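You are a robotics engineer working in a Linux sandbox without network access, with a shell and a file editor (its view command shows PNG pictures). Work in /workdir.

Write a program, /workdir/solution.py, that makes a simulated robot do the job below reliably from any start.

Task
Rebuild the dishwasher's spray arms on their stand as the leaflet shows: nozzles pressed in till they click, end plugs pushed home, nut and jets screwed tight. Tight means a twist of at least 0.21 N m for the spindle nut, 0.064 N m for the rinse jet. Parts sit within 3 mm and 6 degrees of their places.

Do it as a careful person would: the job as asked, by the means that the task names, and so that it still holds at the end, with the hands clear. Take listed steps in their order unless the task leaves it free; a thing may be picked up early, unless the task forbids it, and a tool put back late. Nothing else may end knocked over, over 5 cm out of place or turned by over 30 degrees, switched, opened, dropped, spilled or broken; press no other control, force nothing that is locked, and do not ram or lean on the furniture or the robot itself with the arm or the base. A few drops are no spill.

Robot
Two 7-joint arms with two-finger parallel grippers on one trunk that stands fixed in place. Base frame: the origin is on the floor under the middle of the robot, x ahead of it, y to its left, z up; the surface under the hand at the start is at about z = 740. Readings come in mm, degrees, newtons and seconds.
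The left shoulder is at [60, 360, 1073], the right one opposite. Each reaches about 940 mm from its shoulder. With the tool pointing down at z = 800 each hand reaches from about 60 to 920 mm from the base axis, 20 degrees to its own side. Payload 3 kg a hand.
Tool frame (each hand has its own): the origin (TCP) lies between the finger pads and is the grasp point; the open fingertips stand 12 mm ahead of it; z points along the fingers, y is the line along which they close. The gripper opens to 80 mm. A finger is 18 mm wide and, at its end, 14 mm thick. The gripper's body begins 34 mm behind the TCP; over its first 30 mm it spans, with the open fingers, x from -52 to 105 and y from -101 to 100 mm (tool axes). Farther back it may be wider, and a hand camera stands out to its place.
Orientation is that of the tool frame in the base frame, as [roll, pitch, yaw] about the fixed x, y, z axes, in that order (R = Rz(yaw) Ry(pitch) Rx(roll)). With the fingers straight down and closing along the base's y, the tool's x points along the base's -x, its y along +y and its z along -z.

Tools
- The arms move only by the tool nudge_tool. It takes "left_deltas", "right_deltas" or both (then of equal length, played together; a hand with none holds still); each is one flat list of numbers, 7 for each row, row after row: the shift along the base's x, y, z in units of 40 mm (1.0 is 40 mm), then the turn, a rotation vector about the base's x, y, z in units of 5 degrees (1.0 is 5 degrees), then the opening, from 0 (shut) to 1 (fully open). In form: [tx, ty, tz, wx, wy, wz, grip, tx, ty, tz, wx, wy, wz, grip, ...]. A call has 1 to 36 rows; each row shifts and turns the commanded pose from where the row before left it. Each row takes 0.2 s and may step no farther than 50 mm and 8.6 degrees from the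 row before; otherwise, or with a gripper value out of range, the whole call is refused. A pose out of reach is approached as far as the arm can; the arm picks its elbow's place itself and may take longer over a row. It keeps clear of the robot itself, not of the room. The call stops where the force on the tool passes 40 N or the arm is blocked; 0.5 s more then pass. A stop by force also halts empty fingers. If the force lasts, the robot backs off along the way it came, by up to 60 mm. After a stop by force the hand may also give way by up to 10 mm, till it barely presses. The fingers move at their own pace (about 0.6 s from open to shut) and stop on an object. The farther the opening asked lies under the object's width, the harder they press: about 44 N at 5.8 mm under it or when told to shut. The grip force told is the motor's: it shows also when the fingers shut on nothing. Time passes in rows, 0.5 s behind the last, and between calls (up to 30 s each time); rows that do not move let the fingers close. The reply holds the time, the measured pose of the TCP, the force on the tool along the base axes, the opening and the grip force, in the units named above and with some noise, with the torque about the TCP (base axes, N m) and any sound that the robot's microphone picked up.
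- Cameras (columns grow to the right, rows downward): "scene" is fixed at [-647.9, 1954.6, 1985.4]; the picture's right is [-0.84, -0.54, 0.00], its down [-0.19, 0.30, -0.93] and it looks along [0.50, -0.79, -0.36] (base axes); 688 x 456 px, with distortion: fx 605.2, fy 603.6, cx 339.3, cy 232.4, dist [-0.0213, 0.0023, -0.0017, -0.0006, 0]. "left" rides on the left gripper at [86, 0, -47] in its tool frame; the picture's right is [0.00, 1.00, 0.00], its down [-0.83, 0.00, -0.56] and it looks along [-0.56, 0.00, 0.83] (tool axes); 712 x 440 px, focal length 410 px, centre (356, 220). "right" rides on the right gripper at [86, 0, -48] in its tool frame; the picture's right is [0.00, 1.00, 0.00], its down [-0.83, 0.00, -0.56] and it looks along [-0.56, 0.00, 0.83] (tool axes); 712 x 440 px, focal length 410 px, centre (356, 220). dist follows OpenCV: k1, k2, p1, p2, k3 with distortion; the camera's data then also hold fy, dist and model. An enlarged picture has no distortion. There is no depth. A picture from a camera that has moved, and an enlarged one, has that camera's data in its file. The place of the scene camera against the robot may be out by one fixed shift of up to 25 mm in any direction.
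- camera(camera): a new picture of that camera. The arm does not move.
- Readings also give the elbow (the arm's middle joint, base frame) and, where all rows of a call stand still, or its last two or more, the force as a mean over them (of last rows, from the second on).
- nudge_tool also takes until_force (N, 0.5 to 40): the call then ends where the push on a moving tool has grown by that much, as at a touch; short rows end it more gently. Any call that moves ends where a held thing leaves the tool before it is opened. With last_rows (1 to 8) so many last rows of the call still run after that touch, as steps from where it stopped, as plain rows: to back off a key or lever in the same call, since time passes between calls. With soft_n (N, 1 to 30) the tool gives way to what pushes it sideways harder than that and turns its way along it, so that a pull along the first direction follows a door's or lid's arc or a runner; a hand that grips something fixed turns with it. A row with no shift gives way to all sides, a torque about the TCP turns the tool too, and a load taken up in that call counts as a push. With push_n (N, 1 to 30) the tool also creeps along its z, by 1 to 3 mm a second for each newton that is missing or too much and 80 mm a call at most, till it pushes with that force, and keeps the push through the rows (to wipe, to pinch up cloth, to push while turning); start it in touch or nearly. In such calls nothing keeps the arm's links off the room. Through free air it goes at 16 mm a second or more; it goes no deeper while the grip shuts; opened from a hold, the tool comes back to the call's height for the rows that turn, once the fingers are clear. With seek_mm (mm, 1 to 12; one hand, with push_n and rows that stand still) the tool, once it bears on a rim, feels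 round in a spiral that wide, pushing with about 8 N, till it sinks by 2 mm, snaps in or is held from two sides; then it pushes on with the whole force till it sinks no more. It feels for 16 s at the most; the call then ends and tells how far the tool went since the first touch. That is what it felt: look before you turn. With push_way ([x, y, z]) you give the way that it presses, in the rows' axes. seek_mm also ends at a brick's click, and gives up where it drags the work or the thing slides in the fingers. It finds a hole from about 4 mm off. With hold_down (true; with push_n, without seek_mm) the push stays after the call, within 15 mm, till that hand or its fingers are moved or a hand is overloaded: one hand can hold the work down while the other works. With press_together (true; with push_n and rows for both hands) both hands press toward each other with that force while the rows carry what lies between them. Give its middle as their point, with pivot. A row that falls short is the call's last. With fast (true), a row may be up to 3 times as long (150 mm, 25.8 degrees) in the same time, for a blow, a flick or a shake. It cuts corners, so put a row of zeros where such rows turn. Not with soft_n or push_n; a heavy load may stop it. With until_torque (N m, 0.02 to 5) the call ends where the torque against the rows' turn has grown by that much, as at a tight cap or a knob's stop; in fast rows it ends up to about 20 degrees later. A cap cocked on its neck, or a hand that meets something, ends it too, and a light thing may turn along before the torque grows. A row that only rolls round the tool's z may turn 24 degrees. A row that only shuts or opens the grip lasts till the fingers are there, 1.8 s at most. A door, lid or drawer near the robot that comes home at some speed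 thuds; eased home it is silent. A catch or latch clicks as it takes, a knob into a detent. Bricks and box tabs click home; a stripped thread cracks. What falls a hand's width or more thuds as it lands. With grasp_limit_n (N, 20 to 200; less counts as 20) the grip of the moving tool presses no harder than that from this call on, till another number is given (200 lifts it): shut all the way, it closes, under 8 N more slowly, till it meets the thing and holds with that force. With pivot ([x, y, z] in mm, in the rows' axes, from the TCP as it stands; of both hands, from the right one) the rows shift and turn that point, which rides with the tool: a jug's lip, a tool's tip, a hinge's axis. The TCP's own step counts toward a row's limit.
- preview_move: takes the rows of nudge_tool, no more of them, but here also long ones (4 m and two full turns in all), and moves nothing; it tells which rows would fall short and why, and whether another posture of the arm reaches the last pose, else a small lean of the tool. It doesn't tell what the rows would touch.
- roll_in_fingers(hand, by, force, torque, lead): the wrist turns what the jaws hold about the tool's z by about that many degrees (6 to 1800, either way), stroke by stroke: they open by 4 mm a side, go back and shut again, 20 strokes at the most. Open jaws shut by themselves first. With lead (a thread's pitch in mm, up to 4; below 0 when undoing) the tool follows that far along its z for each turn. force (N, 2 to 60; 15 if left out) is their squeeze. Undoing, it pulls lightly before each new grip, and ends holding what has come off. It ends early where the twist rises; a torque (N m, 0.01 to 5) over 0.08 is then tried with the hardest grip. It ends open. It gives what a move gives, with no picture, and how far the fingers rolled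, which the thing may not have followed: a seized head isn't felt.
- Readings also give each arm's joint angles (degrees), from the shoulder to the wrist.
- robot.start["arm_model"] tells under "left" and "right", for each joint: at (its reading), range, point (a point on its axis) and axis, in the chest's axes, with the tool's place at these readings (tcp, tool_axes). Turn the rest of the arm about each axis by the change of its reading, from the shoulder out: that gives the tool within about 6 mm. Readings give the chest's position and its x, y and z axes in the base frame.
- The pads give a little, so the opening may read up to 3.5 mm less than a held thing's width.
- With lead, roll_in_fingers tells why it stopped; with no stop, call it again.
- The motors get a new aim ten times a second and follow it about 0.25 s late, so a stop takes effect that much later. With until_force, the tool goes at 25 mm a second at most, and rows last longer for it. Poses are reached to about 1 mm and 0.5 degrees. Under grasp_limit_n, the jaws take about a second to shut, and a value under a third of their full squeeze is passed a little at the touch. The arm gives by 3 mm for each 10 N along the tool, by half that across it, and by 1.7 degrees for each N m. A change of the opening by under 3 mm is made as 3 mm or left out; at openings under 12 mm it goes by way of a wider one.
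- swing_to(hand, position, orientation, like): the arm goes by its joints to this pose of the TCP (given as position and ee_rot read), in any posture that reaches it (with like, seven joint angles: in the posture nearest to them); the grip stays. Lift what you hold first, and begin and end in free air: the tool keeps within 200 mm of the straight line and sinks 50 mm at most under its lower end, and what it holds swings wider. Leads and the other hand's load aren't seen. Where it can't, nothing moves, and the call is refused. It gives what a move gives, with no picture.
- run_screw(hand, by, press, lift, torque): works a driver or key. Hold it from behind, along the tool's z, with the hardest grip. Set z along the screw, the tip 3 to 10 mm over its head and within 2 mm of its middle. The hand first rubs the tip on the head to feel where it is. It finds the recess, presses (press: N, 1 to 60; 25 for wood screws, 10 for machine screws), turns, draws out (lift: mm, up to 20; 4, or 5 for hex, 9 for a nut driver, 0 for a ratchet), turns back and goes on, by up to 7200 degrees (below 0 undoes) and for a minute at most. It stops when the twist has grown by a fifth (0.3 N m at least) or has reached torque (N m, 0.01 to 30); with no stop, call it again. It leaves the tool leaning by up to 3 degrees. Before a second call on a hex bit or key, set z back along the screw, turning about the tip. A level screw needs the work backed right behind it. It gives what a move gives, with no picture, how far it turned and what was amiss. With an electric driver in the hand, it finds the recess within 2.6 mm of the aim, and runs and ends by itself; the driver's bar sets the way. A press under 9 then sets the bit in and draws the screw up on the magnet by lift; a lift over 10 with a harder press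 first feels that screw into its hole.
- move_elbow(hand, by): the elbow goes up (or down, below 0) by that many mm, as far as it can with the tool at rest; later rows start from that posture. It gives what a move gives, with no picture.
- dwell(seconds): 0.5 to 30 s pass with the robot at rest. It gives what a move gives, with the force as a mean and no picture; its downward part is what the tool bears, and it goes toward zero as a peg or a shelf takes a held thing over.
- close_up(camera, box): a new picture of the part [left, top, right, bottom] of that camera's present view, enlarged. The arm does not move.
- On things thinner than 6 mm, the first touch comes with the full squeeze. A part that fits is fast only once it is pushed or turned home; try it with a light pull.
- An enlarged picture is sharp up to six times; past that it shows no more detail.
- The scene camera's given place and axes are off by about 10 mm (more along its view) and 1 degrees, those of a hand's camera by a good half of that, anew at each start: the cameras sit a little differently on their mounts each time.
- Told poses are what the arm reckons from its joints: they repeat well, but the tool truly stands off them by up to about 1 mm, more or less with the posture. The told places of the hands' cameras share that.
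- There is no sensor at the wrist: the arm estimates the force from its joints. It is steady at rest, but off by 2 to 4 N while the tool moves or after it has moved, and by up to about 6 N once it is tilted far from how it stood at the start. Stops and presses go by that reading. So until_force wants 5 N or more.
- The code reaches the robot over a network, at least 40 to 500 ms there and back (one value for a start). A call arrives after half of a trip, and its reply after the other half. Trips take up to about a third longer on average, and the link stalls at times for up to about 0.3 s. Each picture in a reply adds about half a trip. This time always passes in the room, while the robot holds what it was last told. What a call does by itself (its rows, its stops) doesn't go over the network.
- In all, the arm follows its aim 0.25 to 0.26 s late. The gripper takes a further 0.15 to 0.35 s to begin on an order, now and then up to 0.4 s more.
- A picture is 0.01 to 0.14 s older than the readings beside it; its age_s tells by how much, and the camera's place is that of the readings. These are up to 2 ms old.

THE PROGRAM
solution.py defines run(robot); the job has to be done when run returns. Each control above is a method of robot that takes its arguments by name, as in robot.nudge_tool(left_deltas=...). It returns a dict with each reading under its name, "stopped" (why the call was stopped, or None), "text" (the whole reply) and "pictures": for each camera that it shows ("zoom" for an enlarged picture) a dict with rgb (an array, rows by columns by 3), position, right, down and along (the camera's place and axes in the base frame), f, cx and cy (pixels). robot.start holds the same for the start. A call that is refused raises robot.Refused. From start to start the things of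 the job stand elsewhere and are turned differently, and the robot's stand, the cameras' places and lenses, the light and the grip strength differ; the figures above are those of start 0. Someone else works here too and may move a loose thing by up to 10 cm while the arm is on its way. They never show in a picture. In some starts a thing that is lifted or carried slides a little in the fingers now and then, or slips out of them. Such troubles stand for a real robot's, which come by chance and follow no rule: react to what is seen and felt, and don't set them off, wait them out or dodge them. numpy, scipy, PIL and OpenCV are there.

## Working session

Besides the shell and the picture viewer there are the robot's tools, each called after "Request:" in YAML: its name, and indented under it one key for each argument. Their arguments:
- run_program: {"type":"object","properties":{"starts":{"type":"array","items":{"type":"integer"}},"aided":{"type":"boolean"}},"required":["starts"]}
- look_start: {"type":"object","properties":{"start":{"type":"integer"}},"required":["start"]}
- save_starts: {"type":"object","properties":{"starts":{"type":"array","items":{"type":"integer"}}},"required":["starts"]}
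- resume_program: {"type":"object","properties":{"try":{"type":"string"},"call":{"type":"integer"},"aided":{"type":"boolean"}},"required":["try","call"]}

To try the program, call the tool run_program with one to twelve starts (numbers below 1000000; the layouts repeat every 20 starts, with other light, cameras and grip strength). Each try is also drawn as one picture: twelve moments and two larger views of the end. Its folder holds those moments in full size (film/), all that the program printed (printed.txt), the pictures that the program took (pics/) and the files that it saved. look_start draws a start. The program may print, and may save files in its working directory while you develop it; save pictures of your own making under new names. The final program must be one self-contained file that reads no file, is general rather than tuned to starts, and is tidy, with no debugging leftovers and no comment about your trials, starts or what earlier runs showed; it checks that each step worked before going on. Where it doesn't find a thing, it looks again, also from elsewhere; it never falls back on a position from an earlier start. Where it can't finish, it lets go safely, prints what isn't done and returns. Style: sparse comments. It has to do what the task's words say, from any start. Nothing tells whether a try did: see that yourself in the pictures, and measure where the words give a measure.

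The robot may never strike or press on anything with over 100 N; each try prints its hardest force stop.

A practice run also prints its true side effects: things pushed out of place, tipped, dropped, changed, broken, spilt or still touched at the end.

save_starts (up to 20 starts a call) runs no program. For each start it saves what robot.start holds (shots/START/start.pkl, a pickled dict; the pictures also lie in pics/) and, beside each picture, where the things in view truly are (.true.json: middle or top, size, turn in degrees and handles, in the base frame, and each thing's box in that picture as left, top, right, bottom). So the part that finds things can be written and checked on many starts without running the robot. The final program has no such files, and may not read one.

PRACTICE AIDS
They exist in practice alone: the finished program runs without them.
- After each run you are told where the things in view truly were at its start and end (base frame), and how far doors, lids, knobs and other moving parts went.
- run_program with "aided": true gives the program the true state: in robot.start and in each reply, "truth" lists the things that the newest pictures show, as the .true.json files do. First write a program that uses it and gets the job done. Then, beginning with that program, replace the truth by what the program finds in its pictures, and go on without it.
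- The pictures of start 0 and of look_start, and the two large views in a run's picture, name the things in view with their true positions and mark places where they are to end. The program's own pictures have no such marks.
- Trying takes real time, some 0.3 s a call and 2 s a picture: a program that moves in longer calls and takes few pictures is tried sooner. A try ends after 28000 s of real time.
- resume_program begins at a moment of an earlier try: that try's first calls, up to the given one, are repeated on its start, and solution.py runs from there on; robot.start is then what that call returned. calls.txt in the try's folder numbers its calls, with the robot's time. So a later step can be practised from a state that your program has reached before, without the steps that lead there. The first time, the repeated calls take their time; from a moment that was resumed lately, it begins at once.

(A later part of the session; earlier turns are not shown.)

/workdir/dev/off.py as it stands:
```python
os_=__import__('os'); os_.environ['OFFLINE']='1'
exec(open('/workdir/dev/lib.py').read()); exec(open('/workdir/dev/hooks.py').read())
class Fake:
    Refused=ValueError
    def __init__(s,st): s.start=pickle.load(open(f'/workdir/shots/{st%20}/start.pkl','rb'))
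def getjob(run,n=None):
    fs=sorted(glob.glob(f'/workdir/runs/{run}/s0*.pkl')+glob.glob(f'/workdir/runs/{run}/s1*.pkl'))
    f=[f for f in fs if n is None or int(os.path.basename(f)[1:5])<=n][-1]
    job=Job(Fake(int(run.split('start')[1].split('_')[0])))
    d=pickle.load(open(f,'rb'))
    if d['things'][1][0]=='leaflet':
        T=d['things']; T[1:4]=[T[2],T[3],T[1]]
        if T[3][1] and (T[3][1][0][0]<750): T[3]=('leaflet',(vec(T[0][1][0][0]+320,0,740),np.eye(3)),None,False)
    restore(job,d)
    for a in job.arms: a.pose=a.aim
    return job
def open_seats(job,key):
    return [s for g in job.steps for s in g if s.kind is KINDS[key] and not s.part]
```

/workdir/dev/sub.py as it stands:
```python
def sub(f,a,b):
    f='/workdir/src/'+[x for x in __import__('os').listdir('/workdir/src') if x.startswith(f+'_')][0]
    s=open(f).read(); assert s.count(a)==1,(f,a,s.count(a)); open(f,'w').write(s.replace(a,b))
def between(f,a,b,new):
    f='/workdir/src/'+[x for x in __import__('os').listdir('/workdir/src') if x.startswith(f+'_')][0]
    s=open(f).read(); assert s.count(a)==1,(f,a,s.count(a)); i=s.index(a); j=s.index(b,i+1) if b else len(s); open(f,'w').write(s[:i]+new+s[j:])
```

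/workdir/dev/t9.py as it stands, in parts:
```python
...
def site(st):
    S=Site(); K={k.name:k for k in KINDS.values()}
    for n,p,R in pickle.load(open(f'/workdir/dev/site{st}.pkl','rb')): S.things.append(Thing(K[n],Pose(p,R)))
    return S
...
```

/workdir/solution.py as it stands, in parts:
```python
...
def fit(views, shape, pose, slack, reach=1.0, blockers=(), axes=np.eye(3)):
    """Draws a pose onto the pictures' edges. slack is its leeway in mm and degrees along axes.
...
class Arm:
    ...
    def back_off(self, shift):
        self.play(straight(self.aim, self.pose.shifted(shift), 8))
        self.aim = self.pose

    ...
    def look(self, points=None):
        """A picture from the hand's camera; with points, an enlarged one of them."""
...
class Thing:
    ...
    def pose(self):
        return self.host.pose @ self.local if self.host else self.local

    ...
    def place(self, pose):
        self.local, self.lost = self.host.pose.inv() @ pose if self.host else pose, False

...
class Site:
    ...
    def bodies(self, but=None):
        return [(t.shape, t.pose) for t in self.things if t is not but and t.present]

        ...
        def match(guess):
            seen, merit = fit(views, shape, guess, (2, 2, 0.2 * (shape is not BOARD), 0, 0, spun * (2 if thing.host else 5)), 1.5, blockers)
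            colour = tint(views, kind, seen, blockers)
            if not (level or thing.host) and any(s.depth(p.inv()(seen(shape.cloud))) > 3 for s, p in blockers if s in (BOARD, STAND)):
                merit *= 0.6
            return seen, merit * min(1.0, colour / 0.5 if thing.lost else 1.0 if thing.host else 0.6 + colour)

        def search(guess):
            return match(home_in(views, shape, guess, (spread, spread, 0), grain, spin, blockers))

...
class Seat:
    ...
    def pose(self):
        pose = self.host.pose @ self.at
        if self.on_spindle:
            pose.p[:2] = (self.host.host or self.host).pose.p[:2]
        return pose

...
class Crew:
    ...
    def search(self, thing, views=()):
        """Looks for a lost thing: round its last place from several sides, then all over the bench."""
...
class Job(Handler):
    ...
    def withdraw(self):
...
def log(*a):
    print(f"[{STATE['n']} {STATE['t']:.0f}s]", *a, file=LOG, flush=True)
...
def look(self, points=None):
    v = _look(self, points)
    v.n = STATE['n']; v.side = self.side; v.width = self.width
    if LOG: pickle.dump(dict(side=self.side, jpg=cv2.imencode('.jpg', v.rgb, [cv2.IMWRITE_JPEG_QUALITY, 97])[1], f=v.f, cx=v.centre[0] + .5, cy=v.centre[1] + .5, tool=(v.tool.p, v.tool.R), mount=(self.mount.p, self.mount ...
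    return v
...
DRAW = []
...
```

```bash
cd /workdir; sed -n 236,700p src/h_job.py
```

```text
            on_stand = self.sight(seat.host, [wide], 5) or (seat.on_spindle and on_stand)
        if not on_stand:
            return False
        close, bearer = arm.look(around(seat.mouth, 14)), self.stand if seat.on_spindle else seat.host
        # In a flat view a slight error in height is a large one along the bench, so the height is measured too.
        bodies, mouth = self.site.bodies(but=bearer), bearer.pose.inv()(seat.mouth)
        pose = fit([wide], bearer.shape, bearer.pose, (3, 3, 1.5, 0.3, 0.3, 1), 2, bodies)[0]
        pose = fit([wide, close], bearer.shape, pose, (2, 2, 1, 0.2, 0.2, 1), 1.2, bodies)[0]
        pose, merit = fit([close], bearer.shape, pose, (1, 1, 0, 0, 0, 0), 0.8, bodies)
        log('mouth', close.n, bearer.name, pose(mouth) - seat.mouth, round(merit, 2))
        DRAW.append((close.n, bearer.name, pose.p, pose.R))
        if merit > 0.35:
            bearer.place(bearer.pose.shifted((pose(mouth) - seat.mouth) * (1, 1, 0)))
        return merit > 0.35

    def entered(self, arm, seat):
        """Whether a held nozzle is seen to stand in its hole."""
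        view, bodies = arm.look(around(seat.pose.p + 8 * EZ, 16)), self.site.bodies()
        view.blockers.pop()
        pose = home_in([view], NOZZLE, seat.pose.shifted(4 * EZ), (1, 1, 3.5), 0.5, 0, bodies)
        pose, merit = fit([view], NOZZLE, pose, (0.5, 0.5, 0.5, 1.5, 1.5, 0), 1.5, bodies)
        log('entered', view.n, seat.pose.gap(pose), round(merit, 2))
        DRAW.append((view.n, 'blue nozzle', pose.p, pose.R))
        return merit > SURE and seat.short(pose) < 5.5

    def drive(self, arm, seat):
        """Moves the held part home from just before its hole or shaft. Gives whether it got there."""
        shape, way = seat.kind.shape, seat.way

        def short():
            return seat.short(arm.pose @ arm.load[1])

        def advance(to, force, step):
            # The arm gives more along the tool than across it, so a firm push with a slanting tool has to lean.
            share = arm.pose.R[:, 2] @ way
            lean = 0.3 * share * (arm.pose.R[:, 2] - share * way) * (force > 10)
            touched = arm.press((way + lean) * (short() - to), force, step)
            log('advance', to, force, touched, round(short(), 1), arm.force, arm.clicked)
            arm.check_hold()
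            return touched

        # The fingertips may meet the host before the part is home.
        spare = self.site.terrain().headroom(arm.pose.shifted(way * short())(finger_points(arm.width)), 0)
        arm.clicked = False
        for attempt in range(4):
            if shape is NOZZLE:
                advance(1, 8, 1.2)
                if short() < 8.5:
                    advance(-9, 24, 1.5)
                if arm.clicked or short() < 4.5 and (arm.load[0].host or self.entered(arm, seat)):
                    return True
                if short() < 4.5:
                    arm.back_off(EZ * 15)
                    raise Trouble(f'the {seat.kind.name} missed its hole')
            elif shape is PLUG:
                if advance(1, 6, 1.2) and 5 < short() < 14:
                    advance(1, 10, 1.0)
                touched = short() < 5 and advance(-10, 11, 1.0)
                if short() < 14:
                    return short() < 3.5 and (touched or short() > -8.5)
            elif shape in THREADS:
                touched = advance(-3, 6, 1.0)
                if shape is NUT or short() < 4.6:
                    return touched or short() > -1.5
            else:
                if short() < seat.lead - 5 or not advance(seat.lead - 6, 7, 1.2):
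                    if short() < 16 or not advance(14, 7, 3):
                        advance(-5, 7, 1.5)
                if short() < 3.2 - min(spare, 0):
                    return short() > -4
            arm.ease()
            if attempt and shape in (COUPLING, RINSE_ARM) and short() < 12:
                part = arm.pose @ arm.load[1]
                arm.move(Pose(part.p + 2 * EZ, rz(3.0 * attempt * (-1) ** attempt) @ part.R) @ arm.load[1].inv())
            arm.feel(way)
            if norm(np.cross((arm.pose @ arm.load[1]).p - seat.pose.p, way)) > 5.5:
                break
        return False

    def insert(self, thing, plan):
        arm, seat = plan.arm, plan.seat
        turned = seat.pose.inv() @ plan.goal

        def tool(before):
            return (seat.pose @ turned @ arm.load[1].inv()).shifted(-seat.way * before)

        for _ in range(3):
            sights = [(around(seat.mouth, 10), 1.0)]
            if thing.shape.radius > 50:
                sights.append((self.stand.pose(STAND.cloud[::5]), 0.2))
            elif seat.on_spindle:
                sights.append((self.stand.pose(EZ[None] * BOSS_TOP), 1.0))
            if not self.arrive(arm, self.vantage(arm, self.hover(tool(seat.lead + 6), 22), sights)):
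                continue
            self.check_load(arm)
            if not self.aim_at(arm, seat):
                self.find_stand()
                continue
            terrain = self.site.terrain()
            for pose in (tool(seat.short(station)) for station in seat.stations()):
                room = min(terrain.headroom(pose(finger_points(arm.width)), 0) + 2, terrain.headroom(pose(HAND), 1))
                if room < 0 or arm.solve([pose])[1][0] < 0:
                    self.planner.shun(arm, plan.goal(thing.shape.middle), pose.R, 10.0)
                    raise Trouble(f'the grasp on the {thing.name} leaves no room at its place')
            self.travel(arm, tool(seat.lead + 3).shifted(EZ * 12), margin=4)
            arm.move(tool(seat.lead + 3), step=6, within=0.35)
            log('over', tool(seat.lead + 3).gap(arm.pose), arm.force)
            if self.drive(arm, seat):
                thing.attach(seat.host)
                seat.part = thing
                return self.leave(arm, seat)
            arm.look()
            arm.back_off(-seat.way * (seat.lead + 5 - seat.short(arm.pose @ arm.load[1])))
            # A plug may have tipped in the fingers, which doesn't show from behind, so it is taken anew.
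            if thing.shape is PLUG:
                break
        self.planner.shun(arm, plan.goal(thing.shape.middle), tool(0).R, 3.0)
        raise Trouble(f'the {thing.name} did not go on')

    def leave(self, arm, seat):
        """Lets go of a part in its seat and checks it. A threaded one is screwed tight first if the grasp allows it."""
        thing, held = arm.load
        grasp, fast = held.inv(), arm.clicked or thing.shape not in (NOZZLE, *THREADS)
        if thing.shape in THREADS and norm(grasp.p[:2]) < 2 and grasp.R[2, 2] < -0.995:
            fast = self.screw(arm, seat)
        else:
            arm.ease()
            self.let_go(arm, arm.pose @ held)
        seat.done = thing.shape is not PLUG and self.confirm(arm, seat) < HOME and fast
        truth(thing.name.split()[-1], 'stand', 'wash arm')

    def screw(self, arm, seat):
        """Gives whether the part got tight at its seat."""
        thing, held = arm.load
        pitch, torque, least = THREADS[thing.shape]
        thing.place(arm.pose @ held)
        thing.held, arm.load = False, None
        short, twist = seat.short(thing.pose), 0.0
        for _ in range(7):
            twist = arm.twist(min(1800, 360 * (max(short, 0) / pitch + 0.8)), torque, pitch)
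            before, short = short, self.inspect(arm, seat)
            log('rolled', twist, before, short); truth(thing.name.split()[-1], 'stand', 'rinse arm', 'wash arm')
            if short is None or twist >= least or short > max(HOME, before - 0.7):
                break
            if before < 1 and short < 1:
                torque = least
        if twist and short and short > HOME:
            arm.twist(-400, 2 * torque, -pitch)
            arm.set_jaws(arm.width + 7)
        arm.back_off(EZ * 25)
        return twist >= least

    def inspect(self, arm, seat):
        """Measures a part at its seat from where the hand is. Gives how far it is short of home, or None if it isn't seen."""
        thing, shape = seat.part, seat.part.shape
        view, felt = arm.look(), seat.short(thing.pose)
        self.sight(seat.host, [view], 5)
        bodies, way = self.site.bodies(but=thing), seat.way
        home = Pose(seat.pose.p, swing(thing.pose.R[:, 2], seat.pose.R[:, 2]) @ thing.pose.R)
        if shape.radius < 50:
            view = arm.look(around(home(shape.middle) - way * felt / 2, shape.radius + 6))
        yaws, spin = range(0, 60, 6) if shape is JET else [0], 3 * (thing.kind.order < 24)

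        def guess(start, heights):
            offsets = np.outer(heights, -way if start is home else start.R[:, 2])
            score = slide([view], shape, start, offsets, yaws, 0.8, bodies)
            k, j = np.unravel_index(score.argmax(), score.shape)
            return score.max(), Pose(start.p + offsets[j], rz(yaws[k]) @ start.R)

        def measure(start, shift, tilt, doubt):
            pose, merit = fit([view], shape, start, (shift, shift, 0.6, tilt, tilt, spin), 1.5, bodies)
            merit *= min(1.0, 0.7 + tint([view], thing.kind, pose, bodies))
            log('   hyp', home.gap(pose), round(merit, 2))
            return merit - doubt, merit, pose

        # Where the part felt home, another place has to look clearly better.
        doubt = 0.08 * (felt < HOME and shape not in THREADS)
        if shape is PLUG:
            found = [measure(seat.drooping(short), 0.8, 1, doubt * short / 10) for short in np.arange(0, 11, 1.5)]
        else:
            found = [measure(guess(home, np.arange(-1.5, 1.6, 0.5))[1], 0.6, 1, 0),
                     measure(guess(home, np.arange(2, min(seat.lead, max(felt, 0) + 6) + 2, 0.5))[1], 0.6, 1, doubt)]
        if thing.kind.stem and max(f[1] for f in found) < 0.62:
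            starts = [home.turned(turn(rz(a) @ EX * lean), home.p - EZ) for lean in (7, 14, 21) for a in range(0, 360, 30)]
            starts = sorted((guess(s, np.arange(2, 7.1, 0.5)) for s in starts), key=lambda g: -g[0])[:4]
            found += [measure(start, 0.4, 3, doubt + 0.08) for _, start in starts]
        best = max(found, key=lambda f: f[0])
        (_, merit, pose), leaning = best, thing.kind.stem and found.index(best) > 1
        log('inspect', view.n, thing.name, home.gap(pose), round(seat.short(pose), 1), round(merit, 2))
        DRAW.append((view.n, thing.name, pose.p, pose.R))
        if merit < SURE + 0.06 * (shape is PLUG):
            return None
        short = seat.short(pose)
        thing.place(pose if leaning or shape is PLUG else Pose(home.p - way * short * (short > HOME), rz(home.gap(pose)[5]) @ home.R))
        return max(short, HOME) if leaning else short

    def confirm(self, arm, seat):
        """Like inspect, but from more sides if need be. A part that isn't there is given up as lost."""
        for yaw in (0, 70, -70, None):
            short = self.inspect(arm, seat)
            if short is not None:
                return short
            if yaw is not None:
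                self.look_at(arm, seat, yaw)
        thing, seat.part, seat.done = seat.part, None, False
        thing.lose()
        raise Trouble(f'the {thing.name} is not in its place')

    def look_at(self, arm, seat, yaw=0):
        arm.opening = 80.0
        view = self.gaze(arm, seat.pose.p, yaw, 5, 200)
        if not self.sight(self.stand, [view], 5):
            self.find_stand([view])
            self.gaze(arm, seat.pose.p, yaw, 5, 200)

    def poke(self, seat):
        """Presses a half-way nozzle home with the shut fingertips."""
        arm = self.nearest_arm(seat.pose.p)
        arm.opening, arm.clicked = 30.0, False
        if not self.arrive(arm, self.hover(self.planner.poke(arm, seat.pose.p + 21 * EZ), 40)):
            return
        self.confirm(arm, seat)
        if seat.lean > 4:
            return
        tool = self.planner.poke(arm, seat.pose.p + 21 * EZ)
        arm.opening = 0.0
        self.travel(arm, tool.shifted(EZ * 15))
        arm.move(tool, within=0.7)
        firm = False
        for force in (22, 31):
            if not arm.clicked:
                firm = arm.press(EZ * -22, force, 1.5)
                log('poke', arm.pose.p - seat.pose.p, arm.force, arm.clicked)
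        arm.back_off(EZ * 30)
        arm.set_jaws(40)
        short = self.confirm(arm, seat)
        seat.done = short < HOME and (arm.clicked or firm and short < 0.7)
        if not seat.done:
            raise Trouble(f'the {seat.part.name} did not click')

    def regrip(self, seat):
        """Takes hold of a part that is in its seat but not yet home, straightens it and brings it there."""
        self.make_room(seat.part, [seat])
        plan = self.approach(seat.part, [seat])
        arm = plan.arm
        self.grip(seat.part, plan)
        if seat.lean > 2:
            part = arm.pose @ arm.load[1]
            aligned = Pose(seat.pose.p - seat.way * seat.short(part), swing(part.R[:, 2], seat.pose.R[:, 2]) @ part.R)
            arm.fly(straight(arm.aim, aligned @ arm.load[1].inv(), 1, 3))
        if not self.drive(arm, seat):
            raise Trouble(f'the {seat.part.name} did not go home')
        self.leave(arm, seat)

    def bring_home(self, seat):
        """Finishes a part that is in its seat. One that only slides in is first measured from the side."""
        shape = seat.kind.shape
        if shape is NOZZLE and seat.lean <= 4:
            return self.poke(seat)
        if shape not in (NOZZLE, *THREADS):
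            arm = self.nearest_arm(seat.pose.p)
            self.look_at(arm, seat, arm.sideways(seat.pose))
            seat.done = self.confirm(arm, seat) < seat.slack
            seat.slack = min(seat.slack + 0.4, HOME)
        if not seat.done:
            self.regrip(seat)

    def centre_wash_arm(self):
        """The wash arm has play on its bush, and the coupling needs its socket right round the spindle."""
        wash, seat = self.wash, self.steps[1][0]
        for _ in range(4):
            arm = self.nearest_arm(wash.middle)
            arm.opening = 80.0
            view = self.gaze(arm, seat.mouth, 0, 30, 160)
            if not (self.sight(self.stand, [view], 5) and self.sight(wash, [view], 5)):
                self.find_stand([view])
                continue
            close = arm.look(around(seat.mouth - 25 * EZ, 20))
            for thing in (self.stand, wash):
                pose, merit = fit([close], thing.shape, thing.pose, (1, 1, 0, 0, 0, 0), 1.2, self.site.bodies(but=thing))
                DRAW.append((close.n, thing.name, pose.p, pose.R))
                thing.place(pose)
            shift, spin = (seat.pose.p - wash.pose.p) * (1, 1, 0), wrap(seat.pose.yaw - wash.pose.yaw, 180)
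            log('centre', shift, spin); truth('stand', 'wash arm')
            if norm(shift) < 0.8:
                return
            plan = self.approach(wash, [seat])
            arm, goal = plan.arm, Pose(wash.pose.p + shift, rz(spin) @ wash.pose.R) @ wash.pose.inv()
            self.grip(wash, plan)
            arm.move(goal @ plan.start @ plan.grasp, step=1, within=0.3)
            self.let_go(arm, goal @ wash.pose)

    def slide_stand(self, shift):
        """Drags the stand over the bench by its wash arm. The play and the arm's give take up the first 9 mm."""
        stand, seats = self.stand, self.steps[1]
        plan = self.approach(self.wash, seats)
        self.grip(self.wash, plan)
        arm, start, before = plan.arm, plan.arm.pose, stand.pose
        arm.press(shift + 9 * unit(shift), 30, 3)
        log('slid', shift, arm.pose.p - start.p, arm.force); truth('stand', 'wash arm')
        arm.back_off(-unit(shift) * 3)
        stand.place(before.shifted((arm.pose.p - start.p) * (1, 1, 0)))
        self.slides.append(stand.pose.p - before.p)
        self.let_go(arm, self.wash.pose)
        self.look_at(arm, seats[0])

    def make_room(self, thing, seats):
        """Where no hand has room to bring a part to one of the seats, slides the stand as little as will give it that."""
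        if not self.wash.host or len(self.slides) > 3 or any(self.planner.room(thing, seat) for seat in seats):
            return
        stand, here = self.stand, self.stand.pose
        stand.held = True
        others, stand.held = self.site.terrain(), False

        def room(shift):
            stand.place(here.shifted(shift))
            count = self.planner.room(thing, seats[0]) if others.headroom(stand.pose(STAND.cloud), 4) > -1 else 0
            stand.place(here)
            return count

        for reach in (25, 40, 65, 95):
            shift = max((rz(way) @ EX * reach for way in range(0, 360, 30)), key=room)
            if room(shift):
                return self.slide_stand(shift)

    def reclaim(self, thing, seats):
        """A part that was lost over a seat may have dropped into it. Gives whether it has."""
        seat = min(seats, key=lambda seat: norm(seat.pose.p - thing.pose.p))
        if norm((seat.pose.p - thing.pose.p)[:2]) > 25 + 20 * (thing.shape.radius > 50):
            return False
        arm, seat.part = self.nearest_arm(seat.pose.p), thing
        thing.attach(seat.host)
        try:
            for yaw in (0, 70):
                thing.place(seat.pose.shifted(-seat.way * min(seat.lead, 12) / 2))
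                self.look_at(arm, seat, yaw)
                if self.inspect(arm, seat) is None:
                    raise Trouble('not there')
            return True
        except Trouble:
            seat.part = None
            thing.lose()
            return False

    def fit_one(self, seats):
        loose = [t for t in self.site.all(seats[0].kind) if not t.host]
        # A lost part may be in the way, and lying ones need the most room, so these go first; one that gave trouble waits.
        thing = min(loose, key=lambda t: (t.snags, -1 if t.lost else round(abs(t.pose.R[2, 2]))))
        thing.snags += 1
        if thing.lost and thing.pose and self.reclaim(thing, seats):
            return
        if thing.lost or thing.snags > 2:
            thing.lost = True
            self.search(thing)
        if thing.shape in (WASH_ARM, RINSE_ARM) and abs(thing.pose.R[2, 2]) < 0.5:
            return self.topple(thing)
        if len(thing.kind.rockings(thing.pose)) > 1 and not self.look_across(thing):
            return
        self.make_room(thing, seats)
        if thing.shape is COUPLING:
            self.centre_wash_arm()
        plan = self.approach(thing, seats)
        self.grip(thing, plan)
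        thing.snags = 0
        plan.arm.fly(straight(plan.arm.aim, plan.arm.aim.shifted(EZ * 12), 4), settle=0)
        if plan.seat:
            self.insert(thing, plan)
        else:
            self.lay(plan.arm, plan.goal @ plan.arm.load[1].inv(), plan.lands)

    def do_step(self, seats):
        troubles, shaken = 0, False
        for _ in range(12 + 12 * len(seats)):
            try:
                for arm in self.arms * shaken:
                    self.recover(arm)
                shaken, begun = False, [seat for seat in seats if seat.part and not seat.done]
                if self.stand.lost:
                    self.find_stand()
                elif begun:
                    self.bring_home(begun[0])
                elif all(seat.done for seat in seats):
                    return
                else:
                    self.fit_one([seat for seat in seats if not seat.part])
                dump(self, 'step')
            except (Trouble, self.robot.Refused) as trouble:
                log('TROUBLE', trouble)
                troubles, shaken = troubles + 1, True
                if troubles > 8 + 2 * len(seats):
                    raise
        raise Trouble(f'could not fit the {seats[0].kind.name}')

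    def check_plugs(self):
        """The plugs are a sliding fit, and may have worked their way out a little during the later steps."""
        seats = next(seats for seats in self.steps if seats[0].kind.shape is PLUG)
        for seat in seats:
            seat.done, seat.slack = False, 1.1
        self.do_step(seats)

    def return_stand(self):
        """Slides the stand back if it had to be moved far."""
        moved = sum(self.slides, np.zeros(3))
        if norm(moved) > 44:
            self.slide_stand(32 * unit(moved) - moved)

    def work(self):
        self.survey()
        for seats in self.steps:
            self.do_step(seats)
        self.check_plugs()
        self.return_stand()

    def withdraw(self):
        for arm in self.arms:
            try:
                self.recover(arm)
                self.park(arm)
            except (Trouble, self.robot.Refused) as trouble:
                print(f'The {arm.side} hand could not be cleared: {trouble}')


def run(robot):
    job = Job(robot)
    try:
        job.work()
    except (Trouble, robot.Refused) as trouble:
        print(f'Stopped: {trouble}.')
    finally:
        job.withdraw()
    undone = [seat.kind.name for seats in job.steps for seat in seats if not seat.done]
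    print('Not done: ' + ', '.join(undone) if undone else 'The spray arms are rebuilt.')
```

```bash
cd /workdir; grep -a "TROUBLE\|CONTORTED\|REFUSED\|Traceback" runs/041_start*/log.txt runs/039_start*/log.txt | cut -c1-170 | head -70; cat dev/hooks.py
```

```text
runs/041_start65/log.txt:[153 301s] TROUBLE the blue nozzle missed its hole
runs/041_start67/log.txt:[136 273s] TROUBLE the left arm did not get through (stopped in row 12 (left hand): the held thing left the tool; the commanded pose is now the m
runs/041_start67/log.txt:[225 439s] CONTORTED [-19.9  56.3  57.8 122.9   0.2  12.1 -84.1]
runs/041_start67/log.txt:[415 746s] TROUBLE the left arm did not get through (stopped in row 10 (left hand): the held thing left the tool; the commanded pose is now the m
runs/041_start68/log.txt:[251 529s] TROUBLE the fingers did not close on the blue nozzle
runs/041_start70/log.txt:[56 132s] TROUBLE the fingers did not close on the bearing bush
runs/041_start71/log.txt:[295 654s] TROUBLE the fingers did not close on the red nozzle
runs/041_start76/log.txt:[404 751s] TROUBLE the left arm did not get through (stopped in row 13 (left hand): the held thing left the tool; the commanded pose is now the m
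runs/039_start54/log.txt:[1188 1898s] Traceback (most recent call last):
runs/039_start55/log.txt:[415 860s] TROUBLE the left arm did not get through (stopped in row 8 (left hand): the held thing left the tool; the commanded pose is now the me
runs/039_start55/log.txt:[588 1187s] TROUBLE the right arm did not get through (stopped in row 3 (right hand): the held thing left the tool; the commanded pose is now the
runs/039_start56/log.txt:[263 568s] TROUBLE the left arm did not get through (stopped in row 15 (left hand): the held thing left the tool; the commanded pose is now the m
runs/039_start56/log.txt:[335 687s] CONTORTED [ -30.1   45.5   69.6  136.4  -65.8   47.2 -136.9]
runs/039_start57/log.txt:[570 1017s] TROUBLE the square coupling slipped out
runs/039_start58/log.txt:[311 550s] TROUBLE the red nozzle is not in its place
runs/039_start58/log.txt:[490 901s] TROUBLE the end plug is not in its place
runs/039_start59/log.txt:[103 212s] TROUBLE could not find the stand
runs/039_start59/log.txt:[128 256s] TROUBLE the grasp on the wash arm leaves no room at its place
runs/039_start59/log.txt:[291 567s] CONTORTED [ 66.2  41.1 -50.7 127.6  48.1  31.9  40.7]
runs/039_start59/log.txt:[570 1105s] TROUBLE the left arm did not get through (stopped in row 7 (left hand): the held thing left the tool; the commanded pose is now the m
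runs/039_start62/log.txt:[127 250s] TROUBLE the left arm did not get through (stopped in row 16 (left hand): the held thing left the tool; the commanded pose is now the m
# ---- dev hooks
import pickle, time, os, traceback
np.set_printoptions(suppress=True, linewidth=220, precision=2)
LOG = open('log.txt', 'w') if not os.environ.get('OFFLINE') else None
STATE = dict(n=0, t=0, views=0, truth=None)
def log(*a):
    print(f"[{STATE['n']} {STATE['t']:.0f}s]", *a, file=LOG, flush=True)
def ps(P):
    return f"{np.round(P.p,1)} z{np.round(P.R[:,2],3)} yaw {P.yaw:.1f}"
class Spy:
    def __init__(s, r): s.r = r; s.start = r.start; s.Refused = r.Refused
    def __getattr__(s, name):
        def call(**k):
            STATE['n'] += 1
            r = getattr(s.r, name)(**k)
            STATE['t'] = r.get('time', STATE['t']); STATE['truth'] = r.get('truth', STATE['truth'])
            if name not in ('camera', 'close_up'):
                hs = [h for h in ('left', 'right') if h + '_deltas' in k or k.get('hand') == h]
                extra = [l for l in r['text'].split('\n') if not l.startswith(('left_', 'right_', 'chest', 'time', 'left joints', 'right joints'))]
                log('  .', name, {a: (len(b) // 7 if a.endswith('deltas') else b) for a, b in k.items()},
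                    *[f"{r[h+'_position']} {r[h+'_ee_rot']} F{r[h+'_wrist_force']} T{r[h+'_wrist_torque']} w{r[h+'_width']} g{r[h+'_grasp_force']} q{[round(x) for x in r[h+'_joint angles']]}" for h in hs if h + '_position' in r], *extra)
            return r
        return call
_look = Arm.look
def look(self, points=None):
    v = _look(self, points)
    v.n = STATE['n']; v.side = self.side; v.width = self.width
    if LOG: pickle.dump(dict(side=self.side, jpg=cv2.imencode('.jpg', v.rgb, [cv2.IMWRITE_JPEG_QUALITY, 97])[1], f=v.f, cx=v.centre[0] + .5, cy=v.centre[1] + .5, tool=(v.tool.p, v.tool.R), mount=(self.mount.p, self.mount.R), width=self.width, truth=STATE['truth']), open(f'v{v.n:04d}.pkl', 'wb'))
    return v
Arm.look = look
DRAW = []
def dump(job, name):
    ix = {id(t): k for k, t in enumerate(job.site.things)}
    P = lambda p: p and (p.p, p.R)
    pickle.dump(dict(n=STATE['n'], start={k: v for k, v in job.robot.start.items() if k not in ('pictures', 'truth')}, things=[(t.name, P(t.local), ix.get(id(t.host)), t.lost) for t in job.site.things],
                     seats=[[(ix.get(id(s.part)), s.done) for s in g] for g in job.steps], arms=[(P(a.mount), a.cast, P(a.aim), a.opening) for a in job.arms]), open(f's{STATE["n"]:04d}_{name}.pkl', 'wb'))
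    pickle.dump(DRAW, open('draw.pkl', 'wb'))
def restore(job, d):
    for t, (_, p, h, lost) in zip(job.site.things, d['things']): t.host, t.local, t.lost = None if h is None else job.site.things[h], p and Pose(*p), lost
    STATE['n'] = d['n']
    for k, g in enumerate(job.steps):
        for j, s in enumerate(g):
            if 'seats' in d: p, s.done = d['seats'][k][j]; s.part = None if p is None else job.site.things[p]
            elif s.host.pose:
                s.part = next((t for t in job.site.all(s.kind) if t.host and norm(t.pose.p - s.pose.p) < 5), None); s.done = bool(s.part)
    for a, (m, c, aim, o) in zip(job.arms, d['arms']): a.mount, a.cast, a.aim, a.opening = Pose(*m), c, Pose(*aim), o
def truth(*names):
    log('TRUTH', [(t['name'], t['centre'], t['yaw'], t['tilt']) for t in STATE['truth'] or [] if any(n in t['name'] for n in names)])
RESUME = None
def begin(robot):
    spy = Spy(robot)
    if RESUME: spy.start = RESUME['start']
    job = Job(spy)
    if RESUME:
        restore(job, RESUME)
        for a in job.arms: a.note(robot.start)
    return job
```

```bash
cd /workdir; W=230 dev/lg 041_start65 140 | head -24; echo ------; W=230 dev/lg 041_start68 243 | head -14; echo -----; W=230 dev/lg 041_start70 46 | head -16; echo ----; W=230 dev/lg 041_start71 286 | head -14
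```

```text
[140 282s] grip blue nozzle 15.5 17.0 [-0.67 -0.98  0.48 -0.1   0.22  0.  ]
[143 288s] sight 143 stand [-0.02 -0.73  0.03 -0.   -0.    0.08] 0.73
[145 290s]    hyp [-0.51  0.06 -0.69  0.   -0.    0.  ] 0.51
[145 290s]    hyp [-0.87  0.02 -0.81  0.   -0.    0.  ] 0.66
[145 290s] load 145 blue nozzle [-0.87  0.02 -0.81  0.   -0.    0.  ] 0.66 15.6
[146 290s] sight 146 stand [ 0.01  0.02  0.01 -0.    0.    0.01] 0.73
[146 290s] sight 146 wash arm [ 0.33  0.47  0.04  0.    0.   -0.36] 0.65
[147 290s] mouth 147 wash arm [0.04 0.63 0.61] 0.76
[149 294s] over [ 0.    0.01 -0.24 -0.11  0.11 -0.26] [ 1.  -0.1  1. ]
[150 296s]   . nudge_tool {'left_deltas': 8, 'until_force': 8} [716.2, -9.1, 814.9] [-179.9, 45.1, 83.1] F[1.0, -0.3, 1.4] T[0.0, -0.2, -0.02] w15.6 g29.0 q[-8, 63, 41, 83, 15, 37, -97] stopped in row 7 (left hand): the force on t
[150 296s] advance 1 8 True 7.7 [ 1.  -0.3  1.4] False
[151 299s]   . nudge_tool {'left_deltas': 12, 'until_force': 24} [716.1, -14.8, 807.7] [-180.0, 45.3, 83.0] F[-0.7, 0.9, 3.7] T[-0.04, -0.14, -0.24] w15.8 g29.0 q[-7, 64, 41, 82, 15, 37, -97] stops so far: 1, the hardest at 40 N s
[151 299s] advance -9 24 True 0.5 [-0.7  0.9  3.7] False
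[152 299s] entered 152 [-1.  -1.   0.5  0.   0.   0. ] 0.0
[153 301s] TROUBLE the blue nozzle missed its hole
[158 316s]   . nudge_tool {'left_deltas': 15, 'until_force': 5} [527.5, -14.1, 755.0] [180.0, -45.1, 60.6] F[1.3, 0.6, 0.4] T[-0.01, -0.03, 0.39] w15.8 g28.9 q[37, 49, 15, 97, -59, 70, -32] stops so far: 1, the hardest at 40 N sto
[158 316s] laid [-0.07 -0.28  0.48  0.09 -0.05 -0.14] [1.3 0.6 0.4]
[162 325s] plan blue nozzle left 6.4 final [534.95  -0.67 748.5 ] [-119.   45.] [715.36 -15.68 792.14] [-97. -45.] [-6.05  0.   15.08] 17.0 7.0
[163 325s]   . preview_move {'left_deltas': 7} every row is in reach
[164 325s]   . preview_move {'left_deltas': 22} every row is in reach
[166 332s] sight 166 blue nozzle [-1.8  -4.12 -0.    0.    0.   -0.39] 0.63
[167 332s] sight 167 blue nozzle [-0.04  0.03  0.02  0.    0.   -0.64] 0.71
[169 336s]   . nudge_tool {'left_deltas': 7, 'until_force': 9} [525.8, -17.9, 755.2] [179.9, -45.1, 60.1] F[0.5, -0.6, 2.4] T[-0.02, 0.06, 0.29] w30.8 g0.1 q[38, 49, 14, 97, -58, 69, -32] stops so far: 1, the hardest at 40 N
[174 342s] grip blue nozzle 15.4 17.0 [-1.3  -0.91  0.54  0.14 -0.16 -0.18]
------
[243 506s]   . preview_move {'left_deltas': 21} every row is in reach
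[244 506s]   . preview_move {'left_deltas': 25} every row is in reach
[247 523s] sight 247 board [-1.72  0.07  0.    0.    0.   -0.35] 0.93
[247 523s] sight 247 blue nozzle [ 0.5   0.17 -0.   -0.    0.   -1.24] 0.62
[248 523s] sight 248 blue nozzle [-0.09 -0.08 -0.04 -0.    0.   -0.55] 0.73
[251 529s]   . nudge_tool {'left_deltas': 6, 'until_force': 9} [678.8, 270.1, 763.1] [-179.8, -37.5, 75.7] F[0.8, -2.1, 1.9] T[-0.08, 0.08, 0.18] w24.3 g0.0 q[15, 44, 1, 102, -54, 50, -46] stopped in row 6 (left hand): the force o
[251 529s] grip blue nozzle 24.3 21.2 [ 0.18  0.48  7.89  0.04  0.15 -0.14]
[251 529s] TROUBLE the fingers did not close on the blue nozzle
[253 537s] plan blue nozzle left 15.2 RELAY [677.91 281.64 748.5 ] [-82.   6.] [550.  335.  768.5] [-158.   -8.] [-11.61  -3.01   5.41] 23.0 3.0
[254 537s]   . preview_move {'left_deltas': 13} every row is in reach
[255 537s]   . preview_move {'left_deltas': 16} every row is in reach
[257 545s] sight 257 board [-0.67  0.61  0.    0.    0.    0.06] 0.87
[257 545s] sight 257 blue nozzle [ 0.26  1.29 -0.01  0.   -0.    0.4 ] 0.67
[258 545s] sight 258 blue nozzle [-0.06 -0.27 -0.03 -0.   -0.   -0.57] 0.71
-----
[47 120s] sight 47 board [-0.85 -0.73  0.    0.    0.   -0.23] 0.8
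[47 120s] sight 47 thrust ring [ 0.79 -0.34 -0.    0.    0.    0.  ] 0.75
[47 120s] sight 47 square coupling [ 0.41 -0.69  0.02  0.    0.   -0.2 ] 0.63
[47 120s] sight 47 bearing bush [ 0.25 -0.56 -0.03  0.    0.    0.  ] 0.66
[48 120s] sight 48 bearing bush [-0.02 -0.05 -0.05  0.    0.    0.  ] 0.74
[51 126s]   . nudge_tool {'left_deltas': 6, 'until_force': 9} [473.2, -129.5, 779.7] [179.8, -37.3, -157.7] F[0.4, -1.6, 0.7] T[0.14, -0.07, -0.06] w33.0 g0.0 q[28, 51, 17, 89, 22, 61, 49]
[56 132s] grip bearing bush 28.1 19.2 [-0.73  0.28 -0.72 -0.29 -0.12  0.14]
[56 132s] TROUBLE the fingers did not close on the bearing bush
[59 140s] plan bearing bush left 4.4 final [ 468.68 -130.19  760.  ] [-8. 38.] [550.1   96.69 770.03] [22. 37.] [ 3.95  0.   19.46] 19.2 7.0
[60 140s]   . preview_move {'left_deltas': 7} every row is in reach
[61 140s]   . preview_move {'left_deltas': 18} every row is in reach
[63 145s] sight 63 board [ 0.02 -0.12  0.    0.    0.    0.02] 0.86
[63 145s] sight 63 thrust ring [ 0.   -0.11 -0.    0.    0.    0.  ] 0.27
[63 145s] sight 63 square coupling [ 0.03 -0.22  0.03  0.    0.    0.05] 0.64
[63 145s] sight 63 bearing bush [ 0.76  2.14 -0.03  0.    0.    0.  ] 0.65
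[64 145s] sight 64 bearing bush [-0.08 -0.01 -0.07  0.    0.    0.  ] 0.73
----
[287 636s] sight 287 wash arm [-0.15 -0.26  0.13 -0.    0.   -0.04] 0.68
[288 636s]    hyp [-0.08 -0.08 -0.22  0.19  0.02 -0.  ] 0.71
[288 636s]    hyp [-0.1  -0.11  1.91  0.13 -0.16 -0.  ] 0.38
[288 636s] inspect 288 blue nozzle [-0.08 -0.08 -0.22  0.19  0.02 -0.  ] -0.2 0.71
[288 636s] TRUTH [('spray arm stand', [577.0, -27.0, 793.0], 29.0, 0), ('steel wash arm', [578.0, -28.0, 788.0], 29.0, 0), ('blue wash nozzle', [536.0, -51.0, 795.0], -50.0, 0), ('blue wash nozzle', [620.0, -5.0, 795.0], 44.0, 0),
[288 636s] plan red nozzle left 6.5 final [395.11 254.15 748.5 ] [-88.  45.] [679.1   26.7  792.01] [-91. -45.] [-6.05  0.   15.08] 17.0 3.0
[289 636s]   . preview_move {'left_deltas': 22} every row is in reach
[290 636s]   . preview_move {'left_deltas': 31} every row is in reach
[292 649s] sight 292 board [0.34 0.01 0.   0.   0.   0.16] 0.69
[292 649s] sight 292 red nozzle [-0.09  1.23 -0.01 -0.   -0.   -0.54] 0.63
[293 649s] sight 293 red nozzle [-0.18  0.04 -0.05 -0.    0.   -0.35] 0.75
[295 654s]   . nudge_tool {'left_deltas': 7, 'until_force': 9} [395.4, 240.6, 762.8] [179.7, -45.2, 92.0] F[1.0, 0.7, -1.9] T[0.34, -0.23, 0.08] w19.5 g0.1 q[8, 28, 24, 140, -56, 62, -7] stopped in row 6 (left hand): the force on 
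[295 654s] grip red nozzle 19.5 17.0 [ 0.21  0.26  8.31  0.21 -0.21  0.43]
[295 654s] TROUBLE the fingers did not close on the red nozzle
```

```bash
cd /workdir; cat dev/leaf.py | head -40; cat dev/smoke.py | head -80; cat dev/ev | head -40; ls runs/041_start65 | grep -v "^v0\|^s0" | head
```

```text
exec(open('/workdir/dev/off.py').read())
ims=[]
for run in sys.argv[1:]:
    job=getjob(run); L=job.site.all(KINDS['leaflet'])[0]
    if not L.pose: print(run,'no leaflet'); continue
    u,v=np.meshgrid(np.linspace(210,-210,420),np.linspace(1,0,282))
    P=L.pose(np.dstack([-96.5*(1-v),u,265*v]))
    best=np.zeros(P.shape[:2]); im=np.zeros(P.shape[:2]+(3,),np.uint8)
    n=L.pose.R@unit((-265,0,96.5))
    for k in nums(run)[:150]:
        V=loadv(run,k)
        if V.f>411: continue
        d=V.camera.p-P; r=np.linalg.norm(d,axis=2)
        w=V.shows(P.reshape(-1,3)).reshape(P.shape[:2])*(d@n/r)/r**2*((P-V.camera.p)@V.camera.R[:,2]>30)
        m=w>best*1.2; best[m]=w[m]; im[m]=V.read(V.rgb,V.project(P))[m]
    cv2.putText(im,run.split('_')[1],(300,20),0,.7,(255,0,0),2); ims.append(im)
mont(ims,4,flip=False)
# smoke test: a kinematic fake robot with blank pictures; vision is stubbed to say "as believed"
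exec(open('/workdir/dev/off.py').read())
import random
run=sys.argv[1]; random.seed(int(sys.argv[2]) if len(sys.argv)>2 else 0); P=float(os.environ.get('P',0))
n=int(os.path.basename(glob.glob(f'/workdir/runs/{run}/s0*survey.pkl')[0])[1:5]); job=getjob(run,n)
V=os.environ.get('V')
def log(*a):
    if V or a[0] in('TROUBLE',): print(*a)
dump=truth=lambda *a:None
def play(self,poses,**o):
    self.rows(poses); self.aim=self.pose=poses[-1]; self.joints=self.solve([self.pose])[0][0]
    if self.opening>0: self.width=self.opening
    elif self.width>0 and not self.load: self.width=CUR.get('w',0)
    if 'until_force' in o and self.load and CUR.get('seat'):
        s=CUR['seat']; short=s.short(self.pose@self.load[1]); stop=0 if random.random()>P else random.uniform(0,s.lead)
        if short<stop:
            self.aim=self.pose=self.pose.shifted(s.way*(short-stop)); self.clicked=stop==0; return 'touch'
Arm.play=play; Arm.can=lambda s,p:True
def unwind(s): s.aim=s.pose=Pose((620,s.sign*280,1060),stance(0))
Arm.unwind=unwind; Arm.lift_elbow=lambda s:None; Arm.twist=lambda s,by,t,l:t
def look(s,points=None):
    v=View(dict(rgb=np.full((440,712,3),100,np.uint8),f=410,cx=356,cy=220),s.pose,s.mount,s.blockers(s.pose),np.zeros(3)); v.n=0; return v
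Arm.look=look
CUR={}
_grip=Handler.grip
def grip(s,thing,plan): CUR['w']=plan.width; CUR['seat']=None; _grip(s,thing,plan); CUR['w']=0
Handler.grip=grip
_drive=Job.drive
def drive(s,arm,seat): CUR['seat']=seat; r=_drive(s,arm,seat); CUR['seat']=None; return r
Job.drive=drive
fit=lambda views,shape,pose,*a,**k:(pose,0.8 if random.random()>P else 0.2)
home_in=lambda views,shape,pose,*a,**k:pose
tint=lambda *a:1.0
slide=lambda views,shape,pose,offsets,yaws=(0,),*a:np.zeros((len(yaws),len(offsets)))
def search(s,thing,views=()): thing.lost=False
Crew.search=search
for t in job.site.things:
    if t.lost and t.pose is None: t.place(Pose((420+30*random.random(),140+200*random.random(),740))@t.kind.rests[1])
t0=time.time()
try:
    for seats in job.steps: job.do_step(seats); print(seats[0].kind.name,round(time.time()-t0),flush=True)
    job.check_plugs()
except Trouble as t: print('STOP',t)
job.withdraw(); print([s.done for g in job.steps for s in g])
#!/usr/bin/env python3
# ev run : jumps of things in the truth, slips, troubles
import sys,glob,pickle,re,numpy as np
for run in sys.argv[1:]:
    print('==',run)
    for l in open(f'/workdir/runs/{run}/log.txt',errors='ignore'):
        m=re.match(r'\[(\d+) (\d+)s\]',l)
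        if not m: continue
        if 'left the tool' in l and 'TROUBLE' not in l or 'thud' in l or 'passed its limit' in l and 'TROUBLE' not in l:
            print(' ',m[0],re.sub(r' F\[.*?\] T\[.*?\]','',l[len(m[0]):].strip())[:230])
        elif 'found ' in l and 'TROUBLE' not in l and int(m[1])>60: print(' ',l.strip()[:120])
calls.txt
draw.pkl
film
film.png
log.txt
pics
printed.txt
solution.py
```

```bash
cd /workdir; cp -r src /tmp/src_bak10
cat > /tmp/e.py <<'EOF'
exec(open('/workdir/dev/sub.py').read())
sub('h','''                pose, merit = fit([close], thing.shape, thing.pose, (1, 1, 0, 0, 0, 0), 1.2, self.site.bodies(but=thing))
                DRAW.append((close.n, thing.name, pose.p, pose.R))
                thing.place(pose)
''','''                thing.place(fit([close], thing.shape, thing.pose, (1, 1, 0, 0, 0, 0), 1.2, self.site.bodies(but=thing))[0])
                DRAW.append((close.n, thing.name, thing.pose.p, thing.pose.R))
''')
sub('h','''            arm.look()
            arm.back_off(-seat.way''','''            log('failed', arm.look().n)
            arm.back_off(-seat.way''')
sub('h','''                if troubles > 8 + 2 * len(seats):
                    raise
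''','''                if troubles > 8 + 2 * len(seats):
                    raise
                print(f'Trying again: {trouble}.')
''')
sub('h','''    except (Trouble, robot.Refused) as trouble:
        print(f'Stopped: {trouble}.')
    finally:
        job.withdraw()
''','''    except Exception as trouble:
        print(f'Stopped: {trouble}.')
    job.withdraw()
''')
EOF
python3 /tmp/e.py
cat > dev/final.py <<'EOF'
# builds the final solution.py from src, without the dev calls
import glob, re, ast, builtins, sys
parts = []
for f in sorted(glob.glob('/workdir/src/*.py')):
    lines = [l for l in open(f).read().rstrip('\n').split('\n')
             if not re.match(r'\s*(log\(|DRAW\.append\(|truth\(|dump\(|if len\(found\) > 1: log\()', l)]
    parts.append('\n'.join(lines))
text = '\n\n\n'.join(parts) + '\n'
tree = ast.parse(text)
assert not re.search(r'(?<![.\w])(log|ps|truth|dump)\(|DRAW|\.n\b', text)
# names that are stored and never read, or read and never stored
names = [n for n in ast.walk(tree) if isinstance(n, ast.Name)]
stored = {n.id for n in names if isinstance(n.ctx, ast.Store)} | {n.name for n in ast.walk(tree) if isinstance(n, (ast.FunctionDef, ast.ClassDef))}
stored |= {a.arg for a in ast.walk(tree) if isinstance(a, ast.arg)} | {(a.asname or a.name) for a in ast.walk(tree) if isinstance(a, ast.alias)}
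stored |= {h.name for h in ast.walk(tree) if isinstance(h, ast.ExceptHandler)}
read = {n.id for n in names if isinstance(n.ctx, ast.Load)}
attrs = {n.attr for n in ast.walk(tree) if isinstance(n, ast.Attribute) and isinstance(n.ctx, ast.Load)}
print('undefined', read - stored - set(dir(builtins)))
print('unused', stored - read - attrs - {'_', 'run', None, '__init__', '__call__', '__matmul__'})
print('unused attrs', {n.attr for n in ast.walk(tree) if isinstance(n, ast.Attribute) and isinstance(n.ctx, ast.Store)} - attrs)
for fn in ast.walk(tree):
    if isinstance(fn, ast.FunctionDef):
        s = {n.id for n in ast.walk(fn) if isinstance(n, ast.Name) and isinstance(n.ctx, ast.Store)} | {a.arg for a in fn.args.args}
        r = {n.id for n in ast.walk(fn) if isinstance(n, ast.Name) and isinstance(n.ctx, ast.Load)}
        if s - r - {'_', 'self'}: print('unused in', fn.name, s - r - {'_', 'self'})
open(sys.argv[1] if len(sys.argv) > 1 else '/workdir/solution.py', 'w').write(text)
print(len(text.split('\n')), 'lines; longest', max(map(len, text.split('\n'))))
EOF
python3 dev/final.py; tail -25 solution.py; python3 dev/leaf.py 041_start6{5,6,7,8,9} 041_start7{0,1,2,3,4,5,6}
```

```text
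undefined set()
unused set()
unused attrs {'force'}
2236 lines; longest 145
    def work(self):
        self.survey()
        for seats in self.steps:
            self.do_step(seats)
        self.check_plugs()
        self.return_stand()

    def withdraw(self):
        for arm in self.arms:
            try:
                self.recover(arm)
                self.park(arm)
            except (Trouble, self.robot.Refused) as trouble:
                print(f'The {arm.side} hand could not be cleared: {trouble}')


def run(robot):
    job = Job(robot)
    try:
        job.work()
    except Exception as trouble:
        print(f'Stopped: {trouble}.')
    job.withdraw()
    undone = [seat.kind.name for seats in job.steps for seat in seats if not seat.done]
    print('Not done: ' + ', '.join(undone) if undone else 'The spray arms are rebuilt.')
```

View /tmp/m.png

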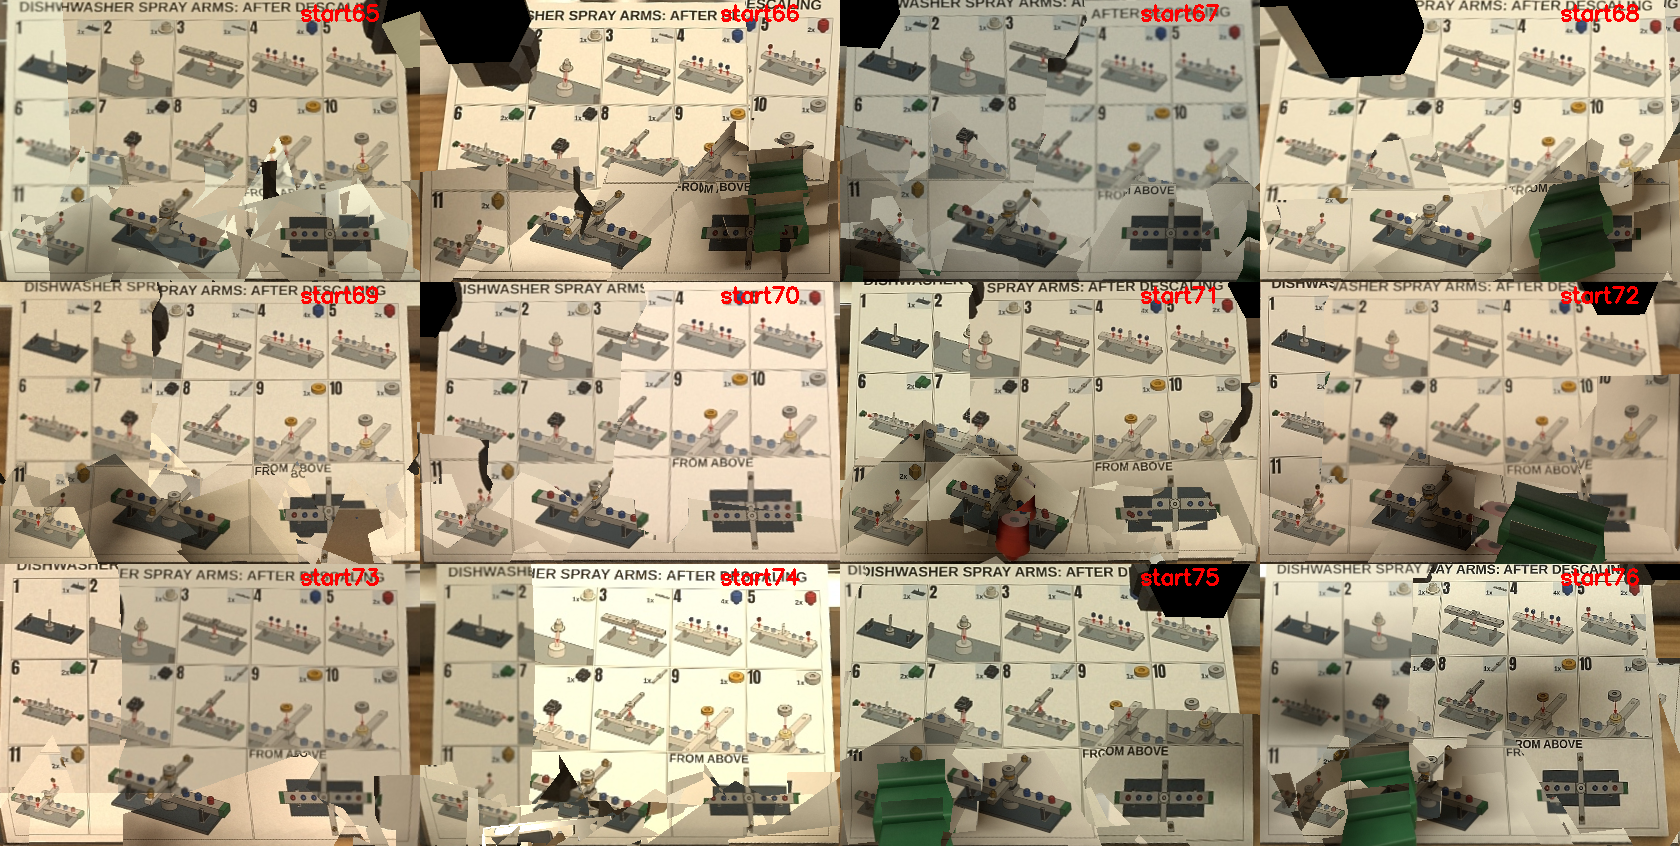

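```bash
cd /workdir; sed -i 's/(log\\(|DRAW/(self\\.force = |log\\(|DRAW/' dev/final.py; grep -n "self..force" dev/final.py; python3 dev/final.py; python3 -m py_compile solution.py; python3 dev/smoke.py 035_start26 2>&1 | tail -3
```

```text
6:             if not re.match(r'\s*(self\.force = |log\(|DRAW\.append\(|truth\(|dump\(|if len\(found\) > 1: log\()', l)]
undefined set()
unused set()
unused attrs set()
2235 lines; longest 145
spindle nut 93
rinse jet 99
[True, True, True, True, True, True, True, True, True, True, True, True, True, True, True, True]
```

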